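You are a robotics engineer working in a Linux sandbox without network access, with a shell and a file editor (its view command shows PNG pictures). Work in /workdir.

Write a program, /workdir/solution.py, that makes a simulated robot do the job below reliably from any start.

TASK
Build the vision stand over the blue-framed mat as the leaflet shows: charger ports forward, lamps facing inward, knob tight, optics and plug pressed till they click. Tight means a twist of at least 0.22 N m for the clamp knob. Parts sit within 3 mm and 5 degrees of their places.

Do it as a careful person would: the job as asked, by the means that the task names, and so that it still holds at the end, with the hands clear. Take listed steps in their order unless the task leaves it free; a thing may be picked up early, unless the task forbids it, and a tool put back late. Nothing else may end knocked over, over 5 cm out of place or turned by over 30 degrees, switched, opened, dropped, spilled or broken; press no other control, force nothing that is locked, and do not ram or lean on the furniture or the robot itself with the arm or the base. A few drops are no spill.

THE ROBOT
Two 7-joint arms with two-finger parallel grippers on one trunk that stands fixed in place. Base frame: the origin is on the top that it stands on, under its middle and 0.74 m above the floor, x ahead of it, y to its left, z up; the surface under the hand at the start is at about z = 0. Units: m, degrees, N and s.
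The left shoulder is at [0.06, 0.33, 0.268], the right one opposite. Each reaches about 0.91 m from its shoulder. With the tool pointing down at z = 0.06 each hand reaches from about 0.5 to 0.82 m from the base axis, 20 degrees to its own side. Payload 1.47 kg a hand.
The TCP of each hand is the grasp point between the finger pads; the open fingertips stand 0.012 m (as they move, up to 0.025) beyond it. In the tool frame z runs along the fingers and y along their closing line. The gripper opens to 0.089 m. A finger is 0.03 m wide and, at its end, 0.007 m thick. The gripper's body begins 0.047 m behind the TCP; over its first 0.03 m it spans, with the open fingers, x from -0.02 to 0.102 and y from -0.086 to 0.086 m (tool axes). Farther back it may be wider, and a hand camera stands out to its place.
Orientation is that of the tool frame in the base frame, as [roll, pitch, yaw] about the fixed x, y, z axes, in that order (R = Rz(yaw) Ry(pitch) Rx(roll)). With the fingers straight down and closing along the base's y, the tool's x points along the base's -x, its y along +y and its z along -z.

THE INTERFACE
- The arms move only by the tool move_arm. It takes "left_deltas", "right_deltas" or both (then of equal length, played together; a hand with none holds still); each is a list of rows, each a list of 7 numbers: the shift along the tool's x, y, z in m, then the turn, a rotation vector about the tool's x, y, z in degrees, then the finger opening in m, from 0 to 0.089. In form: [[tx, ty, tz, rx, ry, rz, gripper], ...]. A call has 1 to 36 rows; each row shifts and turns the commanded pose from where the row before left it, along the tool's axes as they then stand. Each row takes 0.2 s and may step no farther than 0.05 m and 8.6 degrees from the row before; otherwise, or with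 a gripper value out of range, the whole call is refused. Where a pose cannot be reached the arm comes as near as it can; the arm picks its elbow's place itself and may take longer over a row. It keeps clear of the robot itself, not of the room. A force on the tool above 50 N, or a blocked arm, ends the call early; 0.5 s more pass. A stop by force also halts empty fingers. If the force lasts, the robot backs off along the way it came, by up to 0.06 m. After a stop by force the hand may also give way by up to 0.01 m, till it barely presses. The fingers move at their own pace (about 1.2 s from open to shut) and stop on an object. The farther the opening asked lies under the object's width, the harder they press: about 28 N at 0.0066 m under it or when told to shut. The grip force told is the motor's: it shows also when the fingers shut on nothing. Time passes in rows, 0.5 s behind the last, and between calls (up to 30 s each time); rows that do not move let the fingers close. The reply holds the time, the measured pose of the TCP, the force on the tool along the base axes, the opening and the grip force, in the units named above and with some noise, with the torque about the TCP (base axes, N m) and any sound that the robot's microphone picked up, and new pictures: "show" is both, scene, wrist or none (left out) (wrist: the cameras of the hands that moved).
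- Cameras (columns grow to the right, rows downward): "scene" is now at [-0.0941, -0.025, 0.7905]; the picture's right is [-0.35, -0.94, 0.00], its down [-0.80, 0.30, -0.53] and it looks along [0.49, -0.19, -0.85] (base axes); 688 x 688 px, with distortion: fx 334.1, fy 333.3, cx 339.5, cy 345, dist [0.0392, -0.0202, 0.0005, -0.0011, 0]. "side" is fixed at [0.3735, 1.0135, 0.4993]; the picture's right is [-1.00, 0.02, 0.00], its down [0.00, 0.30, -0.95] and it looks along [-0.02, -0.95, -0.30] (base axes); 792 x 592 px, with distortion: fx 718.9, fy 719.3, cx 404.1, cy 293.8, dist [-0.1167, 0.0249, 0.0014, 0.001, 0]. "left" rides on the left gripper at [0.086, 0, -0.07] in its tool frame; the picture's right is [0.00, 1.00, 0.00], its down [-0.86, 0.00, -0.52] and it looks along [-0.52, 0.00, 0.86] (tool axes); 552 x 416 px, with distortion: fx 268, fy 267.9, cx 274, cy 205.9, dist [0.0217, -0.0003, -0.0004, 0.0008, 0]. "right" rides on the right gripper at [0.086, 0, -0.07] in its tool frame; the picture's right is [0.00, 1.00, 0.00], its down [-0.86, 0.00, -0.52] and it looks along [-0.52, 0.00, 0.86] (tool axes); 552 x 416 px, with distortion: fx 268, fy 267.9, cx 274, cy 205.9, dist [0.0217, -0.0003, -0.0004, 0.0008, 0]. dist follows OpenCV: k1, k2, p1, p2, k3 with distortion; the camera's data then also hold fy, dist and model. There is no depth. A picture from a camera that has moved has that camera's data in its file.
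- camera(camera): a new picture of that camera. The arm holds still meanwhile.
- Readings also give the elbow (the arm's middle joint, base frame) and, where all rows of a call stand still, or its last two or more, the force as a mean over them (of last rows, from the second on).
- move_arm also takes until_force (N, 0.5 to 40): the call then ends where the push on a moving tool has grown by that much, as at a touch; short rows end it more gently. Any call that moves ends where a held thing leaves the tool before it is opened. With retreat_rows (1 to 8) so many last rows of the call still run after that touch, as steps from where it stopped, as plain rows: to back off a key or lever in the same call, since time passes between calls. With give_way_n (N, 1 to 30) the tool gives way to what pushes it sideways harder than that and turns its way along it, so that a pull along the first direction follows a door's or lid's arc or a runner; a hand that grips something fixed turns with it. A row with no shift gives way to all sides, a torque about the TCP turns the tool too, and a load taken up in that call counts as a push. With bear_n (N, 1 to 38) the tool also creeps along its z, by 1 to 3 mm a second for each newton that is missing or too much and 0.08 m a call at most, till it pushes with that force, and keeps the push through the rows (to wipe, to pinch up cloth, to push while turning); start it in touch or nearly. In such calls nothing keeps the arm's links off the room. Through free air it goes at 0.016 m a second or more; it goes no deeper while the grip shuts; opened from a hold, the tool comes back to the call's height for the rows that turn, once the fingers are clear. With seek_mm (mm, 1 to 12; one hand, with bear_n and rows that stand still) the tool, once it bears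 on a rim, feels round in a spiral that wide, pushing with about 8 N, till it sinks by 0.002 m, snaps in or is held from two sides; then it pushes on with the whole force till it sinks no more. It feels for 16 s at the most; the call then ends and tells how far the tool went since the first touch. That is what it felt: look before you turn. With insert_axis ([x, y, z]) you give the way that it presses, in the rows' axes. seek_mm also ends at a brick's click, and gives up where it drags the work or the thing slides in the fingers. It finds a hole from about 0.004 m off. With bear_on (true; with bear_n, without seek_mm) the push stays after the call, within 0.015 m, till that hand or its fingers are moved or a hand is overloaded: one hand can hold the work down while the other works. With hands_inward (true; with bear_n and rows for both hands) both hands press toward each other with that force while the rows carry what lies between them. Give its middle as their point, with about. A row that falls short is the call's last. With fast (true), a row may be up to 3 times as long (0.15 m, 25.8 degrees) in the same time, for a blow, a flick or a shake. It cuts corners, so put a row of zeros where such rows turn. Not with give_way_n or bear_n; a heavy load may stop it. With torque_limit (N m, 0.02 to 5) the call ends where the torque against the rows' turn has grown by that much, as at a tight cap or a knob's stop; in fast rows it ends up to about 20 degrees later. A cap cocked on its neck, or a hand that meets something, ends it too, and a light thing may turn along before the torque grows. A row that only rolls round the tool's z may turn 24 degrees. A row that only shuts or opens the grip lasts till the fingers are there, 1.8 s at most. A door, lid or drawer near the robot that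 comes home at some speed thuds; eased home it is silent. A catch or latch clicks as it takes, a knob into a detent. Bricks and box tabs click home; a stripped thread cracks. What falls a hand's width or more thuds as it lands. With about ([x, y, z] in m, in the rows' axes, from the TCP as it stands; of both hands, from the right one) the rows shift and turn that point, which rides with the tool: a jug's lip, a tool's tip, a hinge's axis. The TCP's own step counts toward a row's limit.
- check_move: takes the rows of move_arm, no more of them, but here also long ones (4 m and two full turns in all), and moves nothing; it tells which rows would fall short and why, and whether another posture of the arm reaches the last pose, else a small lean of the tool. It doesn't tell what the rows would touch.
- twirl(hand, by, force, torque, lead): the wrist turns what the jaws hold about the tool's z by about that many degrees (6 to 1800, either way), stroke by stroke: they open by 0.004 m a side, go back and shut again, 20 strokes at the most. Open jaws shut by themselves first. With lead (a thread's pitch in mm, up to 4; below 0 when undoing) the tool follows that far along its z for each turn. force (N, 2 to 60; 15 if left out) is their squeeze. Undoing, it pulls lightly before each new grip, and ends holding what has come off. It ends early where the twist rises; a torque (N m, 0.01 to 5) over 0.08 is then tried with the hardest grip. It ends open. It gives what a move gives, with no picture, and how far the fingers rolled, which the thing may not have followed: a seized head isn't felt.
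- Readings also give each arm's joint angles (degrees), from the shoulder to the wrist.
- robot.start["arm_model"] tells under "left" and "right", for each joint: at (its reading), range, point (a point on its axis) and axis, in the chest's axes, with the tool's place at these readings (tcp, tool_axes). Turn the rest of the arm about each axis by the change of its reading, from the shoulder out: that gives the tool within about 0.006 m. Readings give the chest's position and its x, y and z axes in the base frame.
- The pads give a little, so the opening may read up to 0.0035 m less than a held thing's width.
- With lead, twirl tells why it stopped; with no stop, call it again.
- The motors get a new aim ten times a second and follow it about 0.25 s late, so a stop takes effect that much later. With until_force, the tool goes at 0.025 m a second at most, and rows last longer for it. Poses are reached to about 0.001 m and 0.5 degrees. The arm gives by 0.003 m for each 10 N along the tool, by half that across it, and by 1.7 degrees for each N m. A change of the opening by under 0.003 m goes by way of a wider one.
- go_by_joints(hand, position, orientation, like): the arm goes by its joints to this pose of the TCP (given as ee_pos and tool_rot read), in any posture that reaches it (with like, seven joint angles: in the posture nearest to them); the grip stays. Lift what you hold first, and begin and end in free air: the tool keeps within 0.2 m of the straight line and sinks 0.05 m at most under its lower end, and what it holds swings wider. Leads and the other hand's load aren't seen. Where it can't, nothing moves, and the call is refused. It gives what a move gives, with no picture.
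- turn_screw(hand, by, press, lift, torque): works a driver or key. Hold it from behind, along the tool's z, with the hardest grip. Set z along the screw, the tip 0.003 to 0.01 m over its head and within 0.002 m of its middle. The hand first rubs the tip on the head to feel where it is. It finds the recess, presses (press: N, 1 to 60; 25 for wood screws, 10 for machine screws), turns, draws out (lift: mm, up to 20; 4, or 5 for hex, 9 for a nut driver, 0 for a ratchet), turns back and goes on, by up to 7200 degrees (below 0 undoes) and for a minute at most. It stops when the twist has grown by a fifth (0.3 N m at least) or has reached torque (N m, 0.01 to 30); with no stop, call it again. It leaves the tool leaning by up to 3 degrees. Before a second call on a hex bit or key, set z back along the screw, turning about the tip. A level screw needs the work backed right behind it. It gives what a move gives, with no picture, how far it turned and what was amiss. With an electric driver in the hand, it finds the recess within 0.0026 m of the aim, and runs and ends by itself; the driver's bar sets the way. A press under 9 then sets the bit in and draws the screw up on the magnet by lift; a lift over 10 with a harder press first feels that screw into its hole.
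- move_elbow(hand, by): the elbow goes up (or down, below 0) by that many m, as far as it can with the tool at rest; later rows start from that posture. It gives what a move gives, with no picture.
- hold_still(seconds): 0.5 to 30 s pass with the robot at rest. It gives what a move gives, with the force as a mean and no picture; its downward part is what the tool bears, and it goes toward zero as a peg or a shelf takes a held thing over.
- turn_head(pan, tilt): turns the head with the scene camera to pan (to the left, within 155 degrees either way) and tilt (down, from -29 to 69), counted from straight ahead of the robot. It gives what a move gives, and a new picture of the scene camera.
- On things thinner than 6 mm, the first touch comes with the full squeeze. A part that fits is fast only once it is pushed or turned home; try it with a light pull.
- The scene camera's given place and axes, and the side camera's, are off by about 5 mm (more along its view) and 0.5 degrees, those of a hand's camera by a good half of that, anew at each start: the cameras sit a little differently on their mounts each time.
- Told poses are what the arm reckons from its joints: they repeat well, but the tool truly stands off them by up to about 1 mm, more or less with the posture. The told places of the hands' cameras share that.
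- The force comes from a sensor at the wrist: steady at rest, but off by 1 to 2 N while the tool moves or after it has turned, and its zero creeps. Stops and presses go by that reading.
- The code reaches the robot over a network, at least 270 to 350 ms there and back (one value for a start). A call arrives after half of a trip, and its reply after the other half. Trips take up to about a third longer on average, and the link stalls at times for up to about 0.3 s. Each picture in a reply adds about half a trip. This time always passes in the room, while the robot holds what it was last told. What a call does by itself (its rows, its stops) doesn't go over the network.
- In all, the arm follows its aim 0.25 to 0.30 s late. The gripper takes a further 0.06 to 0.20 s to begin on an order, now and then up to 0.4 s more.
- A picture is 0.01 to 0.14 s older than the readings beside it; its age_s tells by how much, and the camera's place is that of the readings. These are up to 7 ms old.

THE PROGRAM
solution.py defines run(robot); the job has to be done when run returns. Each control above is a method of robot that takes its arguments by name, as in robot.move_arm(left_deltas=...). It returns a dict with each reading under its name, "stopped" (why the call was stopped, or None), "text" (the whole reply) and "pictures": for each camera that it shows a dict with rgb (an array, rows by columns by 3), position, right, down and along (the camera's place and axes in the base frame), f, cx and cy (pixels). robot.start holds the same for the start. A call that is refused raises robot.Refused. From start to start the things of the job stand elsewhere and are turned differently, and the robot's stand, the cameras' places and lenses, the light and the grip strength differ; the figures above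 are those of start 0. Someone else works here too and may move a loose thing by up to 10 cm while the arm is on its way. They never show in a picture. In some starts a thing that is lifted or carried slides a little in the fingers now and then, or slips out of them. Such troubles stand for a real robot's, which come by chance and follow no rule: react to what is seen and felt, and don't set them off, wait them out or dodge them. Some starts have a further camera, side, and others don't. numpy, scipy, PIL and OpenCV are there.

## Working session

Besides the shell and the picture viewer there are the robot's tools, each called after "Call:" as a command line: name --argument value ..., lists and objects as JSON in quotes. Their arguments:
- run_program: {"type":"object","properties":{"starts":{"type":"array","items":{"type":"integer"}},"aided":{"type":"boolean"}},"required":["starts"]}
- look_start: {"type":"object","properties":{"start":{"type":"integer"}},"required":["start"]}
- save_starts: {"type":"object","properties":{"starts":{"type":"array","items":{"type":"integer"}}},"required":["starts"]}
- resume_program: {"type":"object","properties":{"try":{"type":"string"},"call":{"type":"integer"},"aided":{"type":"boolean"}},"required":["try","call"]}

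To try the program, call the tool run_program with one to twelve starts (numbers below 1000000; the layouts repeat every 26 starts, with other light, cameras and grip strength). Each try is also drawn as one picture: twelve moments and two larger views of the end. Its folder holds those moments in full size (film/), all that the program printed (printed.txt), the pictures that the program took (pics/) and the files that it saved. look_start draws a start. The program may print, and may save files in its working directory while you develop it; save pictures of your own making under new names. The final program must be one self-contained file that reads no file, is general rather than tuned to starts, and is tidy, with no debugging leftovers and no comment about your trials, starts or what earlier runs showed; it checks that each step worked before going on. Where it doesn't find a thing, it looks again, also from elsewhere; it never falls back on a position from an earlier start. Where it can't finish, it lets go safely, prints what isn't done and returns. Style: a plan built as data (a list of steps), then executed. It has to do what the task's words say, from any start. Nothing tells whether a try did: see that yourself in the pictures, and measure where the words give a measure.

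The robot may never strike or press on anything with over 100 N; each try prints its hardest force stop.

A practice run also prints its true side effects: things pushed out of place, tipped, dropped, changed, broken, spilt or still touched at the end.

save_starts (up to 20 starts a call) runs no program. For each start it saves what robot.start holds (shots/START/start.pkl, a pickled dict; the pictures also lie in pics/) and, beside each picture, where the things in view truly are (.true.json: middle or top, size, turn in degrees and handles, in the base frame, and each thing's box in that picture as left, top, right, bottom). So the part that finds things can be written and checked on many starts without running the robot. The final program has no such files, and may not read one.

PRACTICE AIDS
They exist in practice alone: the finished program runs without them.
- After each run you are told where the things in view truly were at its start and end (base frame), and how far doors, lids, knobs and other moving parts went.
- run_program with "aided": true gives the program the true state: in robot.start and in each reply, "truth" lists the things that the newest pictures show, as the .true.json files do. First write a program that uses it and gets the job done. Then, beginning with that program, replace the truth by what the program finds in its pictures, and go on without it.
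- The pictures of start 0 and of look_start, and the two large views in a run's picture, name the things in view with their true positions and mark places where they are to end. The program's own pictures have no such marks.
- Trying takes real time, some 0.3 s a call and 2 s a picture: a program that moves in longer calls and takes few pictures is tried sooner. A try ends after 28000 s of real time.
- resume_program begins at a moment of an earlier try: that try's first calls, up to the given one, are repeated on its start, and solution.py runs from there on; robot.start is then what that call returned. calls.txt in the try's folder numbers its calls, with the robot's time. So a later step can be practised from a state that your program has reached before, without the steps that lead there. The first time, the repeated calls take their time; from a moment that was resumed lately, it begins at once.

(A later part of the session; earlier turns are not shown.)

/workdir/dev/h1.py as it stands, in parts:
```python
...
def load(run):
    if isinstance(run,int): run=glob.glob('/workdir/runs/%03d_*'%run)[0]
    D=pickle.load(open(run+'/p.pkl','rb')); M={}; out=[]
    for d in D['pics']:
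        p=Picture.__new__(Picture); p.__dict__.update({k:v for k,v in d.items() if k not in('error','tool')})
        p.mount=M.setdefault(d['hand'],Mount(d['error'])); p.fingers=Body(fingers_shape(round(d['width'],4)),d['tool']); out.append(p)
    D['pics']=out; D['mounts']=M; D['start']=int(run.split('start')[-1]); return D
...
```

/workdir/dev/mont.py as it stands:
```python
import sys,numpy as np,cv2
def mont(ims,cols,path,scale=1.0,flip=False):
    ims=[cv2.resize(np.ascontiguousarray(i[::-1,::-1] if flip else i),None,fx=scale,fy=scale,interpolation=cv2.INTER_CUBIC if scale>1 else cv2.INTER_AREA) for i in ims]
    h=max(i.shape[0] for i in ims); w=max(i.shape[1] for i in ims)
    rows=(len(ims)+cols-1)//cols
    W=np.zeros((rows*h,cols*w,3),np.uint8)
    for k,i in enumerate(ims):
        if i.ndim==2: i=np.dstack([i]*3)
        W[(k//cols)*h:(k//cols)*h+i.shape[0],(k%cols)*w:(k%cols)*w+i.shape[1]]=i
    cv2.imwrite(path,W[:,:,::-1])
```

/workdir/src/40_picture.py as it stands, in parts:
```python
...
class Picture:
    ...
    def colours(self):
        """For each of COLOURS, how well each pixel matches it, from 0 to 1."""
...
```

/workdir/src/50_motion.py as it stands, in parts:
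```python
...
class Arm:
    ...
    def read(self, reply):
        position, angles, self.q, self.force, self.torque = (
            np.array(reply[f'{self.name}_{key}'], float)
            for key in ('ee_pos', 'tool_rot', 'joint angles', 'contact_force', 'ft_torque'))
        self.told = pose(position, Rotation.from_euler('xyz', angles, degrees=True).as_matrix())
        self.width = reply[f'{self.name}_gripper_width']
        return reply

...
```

Call:
run_program --starts '[0,1,4,5,6,7,9,12,14,17,20,22]' --aided true

```text
start 0: the program ran to its end; ended at 146 s after 58 calls; force stops 0; side effects: none; picture: runs/013_start0/film.png
truly, at the start (base frame, m): corner peg middle [0.483, -0.05, 0.008], turned -5.0 degrees; corner peg middle [0.107, -0.099, 0.015], turned 7.0 degrees; corner peg middle [0.494, -0.174, 0.015], turned 38.0 degrees; corner peg middle [0.124, -0.24, 0.015], turned 175.0 degrees; side lamp middle [0.161, 0.027, 0.032], turned -69.0 degrees; side lamp middle [0.189, -0.263, 0.032], turned 74.0 degrees; part nest middle [0.313, -0.375, 0.008], turned 85.0 degrees; demo charger middle [0.264, -0.462, 0.015], turned -38.0 degrees; column middle [0.508, -0.463, 0.085], turned -66.0 degrees; camera arm middle [0.444, -0.38, 0.01], turned -90.0 degrees; clamp collar middle [0.502, -0.004, 0.005], turned -19.0 degrees; clamp knob middle [0.427, 0.069, 0.011], turned 0.0 degrees; ring light middle [0.417, -0.49, 0.014], turned -71.0 degrees; lens middle [0.136, -0.399, 0.021], turned -124.0 degrees; camera middle [0.196, -0.126, 0.019], turned 54.0 degrees; radio plug middle [0.581, 0.073, 0.018], turned -50.0 degrees
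truly, at the end (base frame, m): corner peg middle [0.483, -0.05, 0.008], turned -5.0 degrees; corner peg middle [0.107, -0.099, 0.015], turned 7.0 degrees; corner peg middle [0.494, -0.174, 0.015], turned 38.0 degrees; corner peg middle [0.124, -0.24, 0.015], turned 175.0 degrees; side lamp middle [0.161, 0.027, 0.032], turned -69.0 degrees; side lamp middle [0.189, -0.263, 0.032], turned 74.0 degrees; part nest middle [0.313, -0.375, 0.008], turned 85.0 degrees; demo charger middle [0.264, -0.462, 0.015], turned -38.0 degrees; column middle [0.508, -0.463, 0.085], turned -66.0 degrees; camera arm middle [0.444, -0.38, 0.01], turned -90.0 degrees; clamp collar middle [0.502, -0.004, 0.005], turned -19.0 degrees; clamp knob middle [0.427, 0.069, 0.011], turned 0.0 degrees; ring light middle [0.417, -0.49, 0.014], turned -71.0 degrees; lens middle [0.136, -0.399, 0.021], turned -124.0 degrees; camera middle [0.196, -0.126, 0.019], turned 54.0 degrees; radio plug middle [0.581, 0.073, 0.018], turned -50.0 degrees
left 4 0.16 right 4 0.18 rrrrrrrrrl96 85 02:23:58

start 1: the program ran to its end; ended at 170 s after 65 calls; force stops 0; side effects: none; picture: runs/013_start1/film.png
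truly, at the start (base frame, m): corner peg middle [0.165, -0.06, 0.015], turned -1.0 degrees; corner peg middle [0.225, 0.207, 0.015], turned -110.0 degrees; corner peg middle [0.335, 0.077, 0.015], turned 151.0 degrees; corner peg middle [0.399, -0.18, 0.008], turned 24.0 degrees; side lamp middle [0.292, 0.199, 0.032], turned 157.0 degrees; side lamp middle [0.298, 0.109, 0.036], turned -90.0 degrees; part nest middle [0.098, 0.02, 0.008], turned 172.0 degrees; demo charger middle [0.065, -0.217, 0.015], turned -63.0 degrees; column middle [0.204, -0.212, 0.085], turned -108.0 degrees; camera arm middle [0.394, -0.23, 0.01], turned -90.0 degrees; clamp collar middle [0.444, 0.15, 0.005], turned -129.0 degrees; clamp knob middle [0.354, 0.208, 0.011], turned 3.0 degrees; ring light middle [0.095, -0.106, 0.014], turned 138.0 degrees; lens middle [0.301, -0.32, 0.021], turned -29.0 degrees; camera middle [0.191, -0.305, 0.019], turned -142.0 degrees; radio plug middle [0.104, 0.193, 0.018], turned -41.0 degrees
truly, at the end (base frame, m): corner peg middle [0.165, -0.06, 0.015], turned -1.0 degrees; corner peg middle [0.225, 0.207, 0.015], turned -110.0 degrees; corner peg middle [0.335, 0.077, 0.015], turned 151.0 degrees; corner peg middle [0.399, -0.18, 0.008], turned 24.0 degrees; side lamp middle [0.292, 0.199, 0.032], turned 157.0 degrees; side lamp middle [0.298, 0.109, 0.036], turned -90.0 degrees; part nest middle [0.098, 0.02, 0.008], turned 172.0 degrees; demo charger middle [0.065, -0.217, 0.015], turned -63.0 degrees; column middle [0.204, -0.212, 0.085], turned -108.0 degrees; camera arm middle [0.394, -0.23, 0.01], turned -90.0 degrees; clamp collar middle [0.444, 0.15, 0.005], turned -129.0 degrees; clamp knob middle [0.354, 0.208, 0.011], turned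 3.0 degrees; ring light middle [0.095, -0.106, 0.014], turned 138.0 degrees; lens middle [0.301, -0.32, 0.021], turned -29.0 degrees; camera middle [0.191, -0.305, 0.019], turned -142.0 degrees; radio plug middle [0.104, 0.193, 0.018], turned -41.0 degrees
left 4 0.17 right 4 0.21 rlrlrrllrr105 92 02:24:09

start 4: the program ran to its end; ended at 140 s after 53 calls; force stops 0; side effects: none; picture: runs/013_start4/film.png
truly, at the start (base frame, m): corner peg middle [0.213, -0.196, 0.015], turned 137.0 degrees; corner peg middle [0.219, 0.067, 0.008], turned -178.0 degrees; corner peg middle [0.47, 0.034, 0.015], turned -61.0 degrees; corner peg middle [0.427, 0.047, 0.015], turned -142.0 degrees; side lamp middle [0.135, -0.109, 0.032], turned -158.0 degrees; side lamp middle [0.495, -0.05, 0.032], turned 19.0 degrees; part nest middle [0.204, -0.38, 0.008], turned -124.0 degrees; demo charger middle [0.057, -0.463, 0.015], turned 124.0 degrees; column middle [0.319, -0.403, 0.085], turned -26.0 degrees; camera arm middle [0.432, -0.445, 0.01], turned -16.0 degrees; clamp collar middle [0.499, -0.245, 0.005], turned 12.0 degrees; clamp knob middle [0.265, 0.057, 0.011], turned -158.0 degrees; ring light middle [0.185, -0.255, 0.014], turned -177.0 degrees; lens middle [0.613, -0.481, 0.021], turned 122.0 degrees; camera middle [0.212, -0.116, 0.019], turned 76.0 degrees; radio plug middle [0.193, 0.139, 0.018], turned -5.0 degrees
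truly, at the end (base frame, m): corner peg middle [0.213, -0.196, 0.015], turned 137.0 degrees; corner peg middle [0.219, 0.067, 0.008], turned -178.0 degrees; corner peg middle [0.47, 0.034, 0.015], turned -61.0 degrees; corner peg middle [0.427, 0.047, 0.015], turned -142.0 degrees; side lamp middle [0.135, -0.109, 0.032], turned -158.0 degrees; side lamp middle [0.495, -0.05, 0.032], turned 19.0 degrees; part nest middle [0.204, -0.38, 0.008], turned -124.0 degrees; demo charger middle [0.057, -0.463, 0.015], turned 124.0 degrees; column middle [0.319, -0.403, 0.085], turned -26.0 degrees; camera arm middle [0.432, -0.445, 0.01], turned -16.0 degrees; clamp collar middle [0.499, -0.245, 0.005], turned 12.0 degrees; clamp knob middle [0.265, 0.057, 0.011], turned -158.0 degrees; ring light middle [0.185, -0.255, 0.014], turned -177.0 degrees; lens middle [0.613, -0.481, 0.021], turned 122.0 degrees; camera middle [0.212, -0.116, 0.019], turned 76.0 degrees; radio plug middle [0.193, 0.139, 0.018], turned -5.0 degrees
left 4 0.32 right 4 0.21 rrrrrrrrrl89 79 02:24:13

start 5: the program ran to its end; ended at 182 s after 70 calls; force stops 0; side effects: none; picture: runs/013_start5/film.png
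truly, at the start (base frame, m): corner peg middle [0.226, 0.208, 0.008], turned -59.0 degrees; corner peg middle [0.258, 0.074, 0.008], turned -1.0 degrees; corner peg middle [0.166, -0.083, 0.015], turned 18.0 degrees; corner peg middle [0.171, 0.073, 0.015], turned 99.0 degrees; side lamp middle [0.303, 0.218, 0.015], turned -2.0 degrees; side lamp middle [0.225, -0.155, 0.032], turned 96.0 degrees; part nest middle [0.187, -0.284, 0.008], turned 87.0 degrees; demo charger middle [0.134, -0.192, 0.015], turned -111.0 degrees; column middle [0.363, -0.297, 0.085], turned 63.0 degrees; camera arm middle [0.434, -0.22, 0.01], turned -85.0 degrees; clamp collar middle [0.543, 0.274, 0.005], turned 177.0 degrees; clamp knob middle [0.462, 0.206, 0.011], turned -27.0 degrees; ring light middle [0.591, -0.344, 0.014], turned 151.0 degrees; lens middle [0.3, -0.215, 0.021], turned 165.0 degrees; camera middle [0.122, -0.017, 0.019], turned 118.0 degrees; radio plug middle [0.277, 0.214, 0.008], turned -7.0 degrees
truly, at the end (base frame, m): corner peg middle [0.226, 0.208, 0.008], turned -59.0 degrees; corner peg middle [0.258, 0.074, 0.008], turned -1.0 degrees; corner peg middle [0.166, -0.083, 0.015], turned 18.0 degrees; corner peg middle [0.171, 0.073, 0.015], turned 99.0 degrees; side lamp middle [0.303, 0.218, 0.015], turned -2.0 degrees; side lamp middle [0.225, -0.155, 0.032], turned 96.0 degrees; part nest middle [0.187, -0.284, 0.008], turned 87.0 degrees; demo charger middle [0.134, -0.192, 0.015], turned -111.0 degrees; column middle [0.363, -0.297, 0.085], turned 63.0 degrees; camera arm middle [0.434, -0.22, 0.01], turned -85.0 degrees; clamp collar middle [0.543, 0.274, 0.005], turned 177.0 degrees; clamp knob middle [0.462, 0.206, 0.011], turned -27.0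 degrees; ring light middle [0.591, -0.344, 0.014], turned 151.0 degrees; lens middle [0.3, -0.215, 0.021], turned 165.0 degrees; camera middle [0.122, -0.017, 0.019], turned 118.0 degrees; radio plug middle [0.277, 0.214, 0.008], turned -7.0 degrees
left 4 0.18 right 4 0.21 lrlrllrrlr111 98 02:24:22

start 6: the program ran to its end; ended at 160 s after 60 calls; force stops 0; side effects: none; picture: runs/013_start6/film.png
truly, at the start (base frame, m): corner peg middle [0.509, -0.046, 0.015], turned 84.0 degrees; corner peg middle [0.401, -0.028, 0.008], turned 179.0 degrees; corner peg middle [0.196, -0.27, 0.015], turned -127.0 degrees; corner peg middle [0.078, 0.076, 0.015], turned 40.0 degrees; side lamp middle [0.45, -0.035, 0.032], turned -108.0 degrees; side lamp middle [0.141, -0.26, 0.032], turned 18.0 degrees; part nest middle [0.156, -0.136, 0.008], turned -60.0 degrees; demo charger middle [0.127, -0.425, 0.015], turned 40.0 degrees; column middle [0.512, -0.431, 0.085], turned -101.0 degrees; camera arm middle [0.421, -0.318, 0.01], turned -85.0 degrees; clamp collar middle [0.486, 0.019, 0.005], turned -66.0 degrees; clamp knob middle [0.191, -0.047, 0.011], turned -39.0 degrees; ring light middle [0.278, -0.428, 0.014], turned -65.0 degrees; lens middle [0.256, -0.319, 0.021], turned -2.0 degrees; camera middle [0.407, -0.423, 0.019], turned 119.0 degrees; radio plug middle [0.109, 0.0, 0.018], turned 173.0 degrees
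truly, at the end (base frame, m): corner peg middle [0.509, -0.046, 0.015], turned 84.0 degrees; corner peg middle [0.401, -0.028, 0.008], turned 179.0 degrees; corner peg middle [0.196, -0.27, 0.015], turned -127.0 degrees; corner peg middle [0.078, 0.076, 0.015], turned 40.0 degrees; side lamp middle [0.45, -0.035, 0.032], turned -108.0 degrees; side lamp middle [0.141, -0.26, 0.032], turned 18.0 degrees; part nest middle [0.156, -0.136, 0.008], turned -60.0 degrees; demo charger middle [0.127, -0.425, 0.015], turned 40.0 degrees; column middle [0.512, -0.431, 0.085], turned -101.0 degrees; camera arm middle [0.421, -0.318, 0.01], turned -85.0 degrees; clamp collar middle [0.486, 0.019, 0.005], turned -66.0 degrees; clamp knob middle [0.191, -0.047, 0.011], turned -39.0 degrees; ring light middle [0.278, -0.428, 0.014], turned -65.0 degrees; lens middle [0.256, -0.319, 0.021], turned -2.0 degrees; camera middle [0.407, -0.423, 0.019], turned 119.0 degrees; radio plug middle [0.109, 0.0, 0.018], turned 173.0 degrees
left 4 0.17 right 4 0.18 rrllrrrrlr101 89 02:24:04

start 7: the program ran to its end; ended at 184 s after 68 calls; force stops 0; side effects: none; picture: runs/013_start7/film.png
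truly, at the start (base frame, m): corner peg middle [0.06, -0.067, 0.015], turned -3.0 degrees; corner peg middle [0.443, 0.043, 0.015], turned 111.0 degrees; corner peg middle [0.415, 0.224, 0.015], turned 163.0 degrees; corner peg middle [0.369, 0.064, 0.015], turned -122.0 degrees; side lamp middle [0.463, -0.044, 0.014], turned 42.0 degrees; side lamp middle [0.355, 0.194, 0.032], turned -150.0 degrees; part nest middle [0.042, -0.211, 0.008], turned -117.0 degrees; demo charger middle [0.142, 0.002, 0.015], turned -14.0 degrees; column middle [0.49, -0.296, 0.085], turned -75.0 degrees; camera arm middle [0.377, -0.223, 0.01], turned -86.0 degrees; clamp collar middle [0.439, 0.158, 0.005], turned -23.0 degrees; clamp knob middle [0.084, 0.138, 0.011], turned -176.0 degrees; ring light middle [0.195, -0.389, 0.014], turned 166.0 degrees; lens middle [0.344, -0.305, 0.021], turned 179.0 degrees; camera middle [0.196, -0.245, 0.019], turned -84.0 degrees; radio plug middle [0.295, 0.161, 0.023], turned 130.0 degrees
truly, at the end (base frame, m): corner peg middle [0.06, -0.067, 0.015], turned -3.0 degrees; corner peg middle [0.443, 0.043, 0.015], turned 111.0 degrees; corner peg middle [0.415, 0.224, 0.015], turned 163.0 degrees; corner peg middle [0.369, 0.064, 0.015], turned -122.0 degrees; side lamp middle [0.463, -0.044, 0.014], turned 42.0 degrees; side lamp middle [0.355, 0.194, 0.032], turned -150.0 degrees; part nest middle [0.042, -0.211, 0.008], turned -117.0 degrees; demo charger middle [0.142, 0.002, 0.015], turned -14.0 degrees; column middle [0.49, -0.296, 0.085], turned -75.0 degrees; camera arm middle [0.377, -0.223, 0.01], turned -86.0 degrees; clamp collar middle [0.439, 0.158, 0.005], turned -23.0 degrees; clamp knob middle [0.084, 0.138, 0.011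], turned -176.0 degrees; ring light middle [0.195, -0.389, 0.014], turned 166.0 degrees; lens middle [0.344, -0.305, 0.021], turned 179.0 degrees; camera middle [0.196, -0.245, 0.019], turned -84.0 degrees; radio plug middle [0.295, 0.161, 0.023], turned 130.0 degrees
left 4 0.18 right 4 0.17 llrrlrllrr115 99 02:24:43

start 9: the program ran to its end; ended at 174 s after 70 calls; force stops 0; side effects: none; picture: runs/013_start9/film.png
truly, at the start (base frame, m): corner peg middle [0.421, 0.202, 0.015], turned 175.0 degrees; corner peg middle [0.301, 0.216, 0.015], turned -102.0 degrees; corner peg middle [0.062, 0.045, 0.015], turned 50.0 degrees; corner peg middle [0.452, 0.075, 0.015], turned -82.0 degrees; side lamp middle [0.216, 0.211, 0.021], turned -179.0 degrees; side lamp middle [0.133, 0.022, 0.032], turned -140.0 degrees; part nest middle [0.06, -0.224, 0.008], turned 77.0 degrees; demo charger middle [0.068, -0.078, 0.015], turned -7.0 degrees; column middle [0.494, -0.33, 0.085], turned 18.0 degrees; camera arm middle [0.374, -0.221, 0.01], turned -87.0 degrees; clamp collar middle [0.508, 0.239, 0.005], turned -71.0 degrees; clamp knob middle [0.44, 0.133, 0.011], turned 67.0 degrees; ring light middle [0.328, -0.316, 0.014], turned 28.0 degrees; lens middle [0.417, -0.346, 0.021], turned 16.0 degrees; camera middle [0.212, -0.203, 0.019], turned -54.0 degrees; radio plug middle [0.226, 0.08, 0.018], turned -134.0 degrees
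truly, at the end (base frame, m): corner peg middle [0.421, 0.202, 0.015], turned 175.0 degrees; corner peg middle [0.301, 0.216, 0.015], turned -102.0 degrees; corner peg middle [0.062, 0.045, 0.015], turned 50.0 degrees; corner peg middle [0.452, 0.075, 0.015], turned -82.0 degrees; side lamp middle [0.216, 0.211, 0.021], turned -179.0 degrees; side lamp middle [0.133, 0.022, 0.032], turned -140.0 degrees; part nest middle [0.06, -0.224, 0.008], turned 77.0 degrees; demo charger middle [0.068, -0.078, 0.015], turned -7.0 degrees; column middle [0.494, -0.33, 0.085], turned 18.0 degrees; camera arm middle [0.374, -0.221, 0.01], turned -87.0 degrees; clamp collar middle [0.508, 0.239, 0.005], turned -71.0 degrees; clamp knob middle [0.44, 0.133, 0.011], turned 67.0 degrees; ring light middle [0.328, -0.316, 0.014], turned 28.0 degrees; lens middle [0.417, -0.346, 0.021], turned 16.0 degrees; camera middle [0.212, -0.203, 0.019], turned -54.0 degrees; radio plug middle [0.226, 0.08, 0.018], turned -134.0 degrees
left 4 0.17 right 4 0.21 llrlrrllrr114 98 02:24:43

start 12: the program ran to its end; ended at 172 s after 67 calls; force stops 0; side effects: none; picture: runs/013_start12/film.png
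truly, at the start (base frame, m): corner peg middle [0.497, 0.11, 0.015], turned 166.0 degrees; corner peg middle [0.394, 0.151, 0.015], turned -142.0 degrees; corner peg middle [0.118, -0.201, 0.015], turned -143.0 degrees; corner peg middle [0.187, -0.08, 0.015], turned 141.0 degrees; side lamp middle [0.444, 0.029, 0.018], turned 33.0 degrees; side lamp middle [0.137, 0.015, 0.032], turned 122.0 degrees; part nest middle [0.195, -0.183, 0.008], turned 177.0 degrees; demo charger middle [0.241, -0.386, 0.015], turned -162.0 degrees; column middle [0.405, -0.419, 0.085], turned 89.0 degrees; camera arm middle [0.444, -0.28, 0.01], turned -90.0 degrees; clamp collar middle [0.264, 0.15, 0.005], turned -114.0 degrees; clamp knob middle [0.5, 0.013, 0.011], turned 152.0 degrees; ring light middle [0.253, -0.288, 0.014], turned -55.0 degrees; lens middle [0.405, -0.365, 0.021], turned 162.0 degrees; camera middle [0.477, -0.386, 0.019], turned 112.0 degrees; radio plug middle [0.229, -0.07, 0.018], turned 70.0 degrees
truly, at the end (base frame, m): corner peg middle [0.497, 0.11, 0.015], turned 166.0 degrees; corner peg middle [0.394, 0.151, 0.015], turned -142.0 degrees; corner peg middle [0.118, -0.201, 0.015], turned -143.0 degrees; corner peg middle [0.187, -0.08, 0.015], turned 141.0 degrees; side lamp middle [0.444, 0.029, 0.018], turned 33.0 degrees; side lamp middle [0.137, 0.015, 0.032], turned 122.0 degrees; part nest middle [0.195, -0.183, 0.008], turned 177.0 degrees; demo charger middle [0.241, -0.386, 0.015], turned -162.0 degrees; column middle [0.405, -0.419, 0.085], turned 89.0 degrees; camera arm middle [0.444, -0.28, 0.01], turned -90.0 degrees; clamp collar middle [0.264, 0.15, 0.005], turned -114.0 degrees; clamp knob middle [0.5, 0.013, 0.011],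 turned 152.0 degrees; ring light middle [0.253, -0.288, 0.014], turned -55.0 degrees; lens middle [0.405, -0.365, 0.021], turned 162.0 degrees; camera middle [0.477, -0.386, 0.019], turned 112.0 degrees; radio plug middle [0.229, -0.07, 0.018], turned 70.0 degrees
left 4 0.16 right 4 0.15 lrllrrrllr107 94 02:24:22

start 14: the program ran to its end; ended at 152 s after 59 calls; force stops 0; side effects: none; picture: runs/013_start14/film.png
truly, at the start (base frame, m): corner peg middle [0.103, -0.16, 0.015], turned -165.0 degrees; corner peg middle [0.362, -0.175, 0.008], turned 180.0 degrees; corner peg middle [0.054, -0.208, 0.015], turned -170.0 degrees; corner peg middle [0.312, -0.174, 0.008], turned -176.0 degrees; side lamp middle [0.564, -0.034, 0.032], turned 22.0 degrees; side lamp middle [0.181, -0.222, 0.032], turned -157.0 degrees; part nest middle [0.256, -0.586, 0.008], turned 67.0 degrees; demo charger middle [0.142, -0.429, 0.015], turned 88.0 degrees; column middle [0.126, -0.572, 0.085], turned 129.0 degrees; camera arm middle [0.442, -0.495, 0.01], turned -92.0 degrees; clamp collar middle [0.497, -0.265, 0.005], turned 116.0 degrees; clamp knob middle [0.48, -0.13, 0.011], turned -137.0 degrees; ring light middle [0.295, -0.468, 0.014], turned -35.0 degrees; lens middle [0.51, -0.572, 0.021], turned 158.0 degrees; camera middle [0.18, -0.305, 0.019], turned 72.0 degrees; radio plug middle [0.478, -0.023, 0.018], turned -65.0 degrees
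truly, at the end (base frame, m): corner peg middle [0.103, -0.16, 0.015], turned -165.0 degrees; corner peg middle [0.362, -0.175, 0.008], turned 180.0 degrees; corner peg middle [0.054, -0.208, 0.015], turned -170.0 degrees; corner peg middle [0.312, -0.174, 0.008], turned -176.0 degrees; side lamp middle [0.564, -0.034, 0.032], turned 22.0 degrees; side lamp middle [0.181, -0.222, 0.032], turned -157.0 degrees; part nest middle [0.256, -0.586, 0.008], turned 67.0 degrees; demo charger middle [0.142, -0.429, 0.015], turned 88.0 degrees; column middle [0.126, -0.572, 0.085], turned 129.0 degrees; camera arm middle [0.442, -0.495, 0.01], turned -92.0 degrees; clamp collar middle [0.497, -0.265, 0.005], turned 116.0 degrees; clamp knob middle [0.48, -0.13, 0.011], turned -137.0 degrees; ring light middle [0.295, -0.468, 0.014], turned -35.0 degrees; lens middle [0.51, -0.572, 0.021], turned 158.0 degrees; camera middle [0.18, -0.305, 0.019], turned 72.0 degrees; radio plug middle [0.478, -0.023, 0.018], turned -65.0 degrees
left 4 0.15 right 4 0.18 rrlrrrrrrl101 88 02:24:02

start 17: the program ran to its end; ended at 178 s after 68 calls; force stops 0; side effects: none; picture: runs/013_start17/film.png
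truly, at the start (base frame, m): corner peg middle [0.092, -0.061, 0.015], turned 81.0 degrees; corner peg middle [0.478, 0.018, 0.015], turned 163.0 degrees; corner peg middle [0.246, 0.014, 0.015], turned -94.0 degrees; corner peg middle [0.32, 0.023, 0.008], turned -170.0 degrees; side lamp middle [0.509, -0.068, 0.027], turned -91.0 degrees; side lamp middle [0.206, -0.026, 0.032], turned 6.0 degrees; part nest middle [0.167, -0.175, 0.008], turned 12.0 degrees; demo charger middle [0.195, -0.38, 0.015], turned -115.0 degrees; column middle [0.433, -0.394, 0.085], turned 3.0 degrees; camera arm middle [0.439, -0.266, 0.01], turned -89.0 degrees; clamp collar middle [0.534, 0.229, 0.005], turned -52.0 degrees; clamp knob middle [0.477, 0.16, 0.011], turned 30.0 degrees; ring light middle [0.188, -0.264, 0.014], turned -102.0 degrees; lens middle [0.359, -0.407, 0.021], turned 8.0 degrees; camera middle [0.285, -0.262, 0.019], turned -16.0 degrees; radio plug middle [0.155, 0.036, 0.018], turned 129.0 degrees
truly, at the end (base frame, m): corner peg middle [0.092, -0.061, 0.015], turned 81.0 degrees; corner peg middle [0.478, 0.018, 0.015], turned 163.0 degrees; corner peg middle [0.246, 0.014, 0.015], turned -94.0 degrees; corner peg middle [0.32, 0.023, 0.008], turned -170.0 degrees; side lamp middle [0.509, -0.068, 0.027], turned -91.0 degrees; side lamp middle [0.206, -0.026, 0.032], turned 6.0 degrees; part nest middle [0.167, -0.175, 0.008], turned 12.0 degrees; demo charger middle [0.195, -0.38, 0.015], turned -115.0 degrees; column middle [0.433, -0.394, 0.085], turned 3.0 degrees; camera arm middle [0.439, -0.266, 0.01], turned -89.0 degrees; clamp collar middle [0.534, 0.229, 0.005], turned -52.0 degrees; clamp knob middle [0.477, 0.16, 0.011], turned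 30.0 degrees; ring light middle [0.188, -0.264, 0.014], turned -102.0 degrees; lens middle [0.359, -0.407, 0.021], turned 8.0 degrees; camera middle [0.285, -0.262, 0.019], turned -16.0 degrees; radio plug middle [0.155, 0.036, 0.018], turned 129.0 degrees
left 4 0.16 right 4 0.17 lrllrrrllr109 97 02:24:26

start 20: the program ran to its end; ended at 119 s after 46 calls; force stops 0; side effects: none; picture: runs/013_start20/film.png
truly, at the start (base frame, m): corner peg middle [0.379, -0.136, 0.015], turned -124.0 degrees; corner peg middle [0.119, -0.219, 0.015], turned 85.0 degrees; corner peg middle [0.165, -0.438, 0.015], turned -162.0 degrees; corner peg middle [0.137, -0.159, 0.015], turned -178.0 degrees; side lamp middle [0.19, -0.247, 0.032], turned 64.0 degrees; side lamp middle [0.107, -0.408, 0.032], turned 87.0 degrees; part nest middle [0.167, -0.511, 0.008], turned -59.0 degrees; demo charger middle [0.089, -0.636, 0.015], turned -2.0 degrees; column middle [0.528, -0.671, 0.085], turned -118.0 degrees; camera arm middle [0.435, -0.577, 0.01], turned -96.0 degrees; clamp collar middle [0.497, -0.131, 0.005], turned -50.0 degrees; clamp knob middle [0.474, -0.269, 0.011], turned 132.0 degrees; ring light middle [0.388, -0.671, 0.014], turned 170.0 degrees; lens middle [0.499, -0.492, 0.021], turned -33.0 degrees; camera middle [0.275, -0.585, 0.019], turned -72.0 degrees; radio plug middle [0.19, -0.302, 0.018], turned 116.0 degrees
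truly, at the end (base frame, m): corner peg middle [0.379, -0.136, 0.015], turned -124.0 degrees; corner peg middle [0.119, -0.219, 0.015], turned 85.0 degrees; corner peg middle [0.165, -0.438, 0.015], turned -162.0 degrees; corner peg middle [0.137, -0.159, 0.015], turned -178.0 degrees; side lamp middle [0.19, -0.247, 0.032], turned 64.0 degrees; side lamp middle [0.107, -0.408, 0.032], turned 87.0 degrees; part nest middle [0.167, -0.511, 0.008], turned -59.0 degrees; demo charger middle [0.089, -0.636, 0.015], turned -2.0 degrees; column middle [0.528, -0.671, 0.085], turned -118.0 degrees; camera arm middle [0.435, -0.577, 0.01], turned -96.0 degrees; clamp collar middle [0.497, -0.131, 0.005], turned -50.0 degrees; clamp knob middle [0.474, -0.269, 0.011], turned 132.0 degrees; ring light middle [0.388, -0.671, 0.014], turned 170.0 degrees; lens middle [0.499, -0.492, 0.021], turned -33.0 degrees; camera middle [0.275, -0.585, 0.019], turned -72.0 degrees; radio plug middle [0.19, -0.302, 0.018], turned 116.0 degrees
left 1 0.18 right 4 0.17 rrrrrrrrrr83 69 02:24:12

start 22: the program ran to its end; ended at 134 s after 53 calls; force stops 0; side effects: none; picture: runs/013_start22/film.png
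truly, at the start (base frame, m): corner peg middle [0.299, -0.171, 0.015], turned -160.0 degrees; corner peg middle [0.428, -0.178, 0.008], turned -178.0 degrees; corner peg middle [0.132, -0.055, 0.015], turned 69.0 degrees; corner peg middle [0.499, -0.214, 0.015], turned -171.0 degrees; side lamp middle [0.571, -0.008, 0.032], turned -148.0 degrees; side lamp middle [0.498, -0.135, 0.032], turned -157.0 degrees; part nest middle [0.141, -0.439, 0.008], turned -111.0 degrees; demo charger middle [0.372, -0.58, 0.015], turned 86.0 degrees; column middle [0.275, -0.509, 0.085], turned -137.0 degrees; camera arm middle [0.425, -0.472, 0.01], turned 78.0 degrees; clamp collar middle [0.475, -0.035, 0.005], turned -97.0 degrees; clamp knob middle [0.376, -0.046, 0.011], turned -24.0 degrees; ring light middle [0.095, -0.57, 0.014], turned -161.0 degrees; lens middle [0.16, -0.259, 0.021], turned -66.0 degrees; camera middle [0.275, -0.438, 0.019], turned 69.0 degrees; radio plug middle [0.181, -0.195, 0.018], turned 163.0 degrees
truly, at the end (base frame, m): corner peg middle [0.299, -0.171, 0.015], turned -160.0 degrees; corner peg middle [0.428, -0.178, 0.008], turned -178.0 degrees; corner peg middle [0.132, -0.055, 0.015], turned 69.0 degrees; corner peg middle [0.499, -0.214, 0.015], turned -171.0 degrees; side lamp middle [0.571, -0.008, 0.032], turned -148.0 degrees; side lamp middle [0.498, -0.135, 0.032], turned -157.0 degrees; part nest middle [0.141, -0.439, 0.008], turned -111.0 degrees; demo charger middle [0.372, -0.58, 0.015], turned 86.0 degrees; column middle [0.275, -0.509, 0.085], turned -137.0 degrees; camera arm middle [0.425, -0.472, 0.01], turned 78.0 degrees; clamp collar middle [0.475, -0.035, 0.005], turned -97.0 degrees; clamp knob middle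 [0.376, -0.046, 0.011], turned -24.0 degrees; ring light middle [0.095, -0.57, 0.014], turned -161.0 degrees; lens middle [0.16, -0.259, 0.021], turned -66.0 degrees; camera middle [0.275, -0.438, 0.019], turned 69.0 degrees; radio plug middle [0.181, -0.195, 0.018], turned 163.0 degrees
left 4 0.15 right 4 0.17 rrrrrrrrrr83 73 02:23:58
```

```bash
cd /workdir && cat > dev/t_col.py <<'E'
exec(open('dev/h1.py').read())
PAL=np.array([(255,0,0),(255,128,0),(160,130,60),(255,255,0),(0,255,0),(0,0,255),(200,0,255),(0,0,0),(255,255,255),(128,128,128)],float)
def cmap(p):
    c=p.colours.astype(float); c[-1]=np.maximum(c[-1]-c[-2],0)
    return (np.einsum('kij,kc->ijc',c,PAL)/np.maximum(c.sum(0),1)[...,None]+np.maximum(1-c.sum(0),0)[...,None]*[0,160,160]).astype(np.uint8)
ims=[]
for a in sys.argv[1:]:
    r,s,i=a.split('/'); p=load(f'runs/0{r}_start{s}')['pics'][int(i)]; ims+=[p.rgb,cmap(p)]
mont(ims,4,'pics/a.png',0.85)
E
python3 dev/t_col.py 13/0/8 13/1/9 13/4/10 13/5/8 13/6/9 13/7/10 13/20/6 13/22/9 11/10/33 11/8/24
```

```text
(no output)
```

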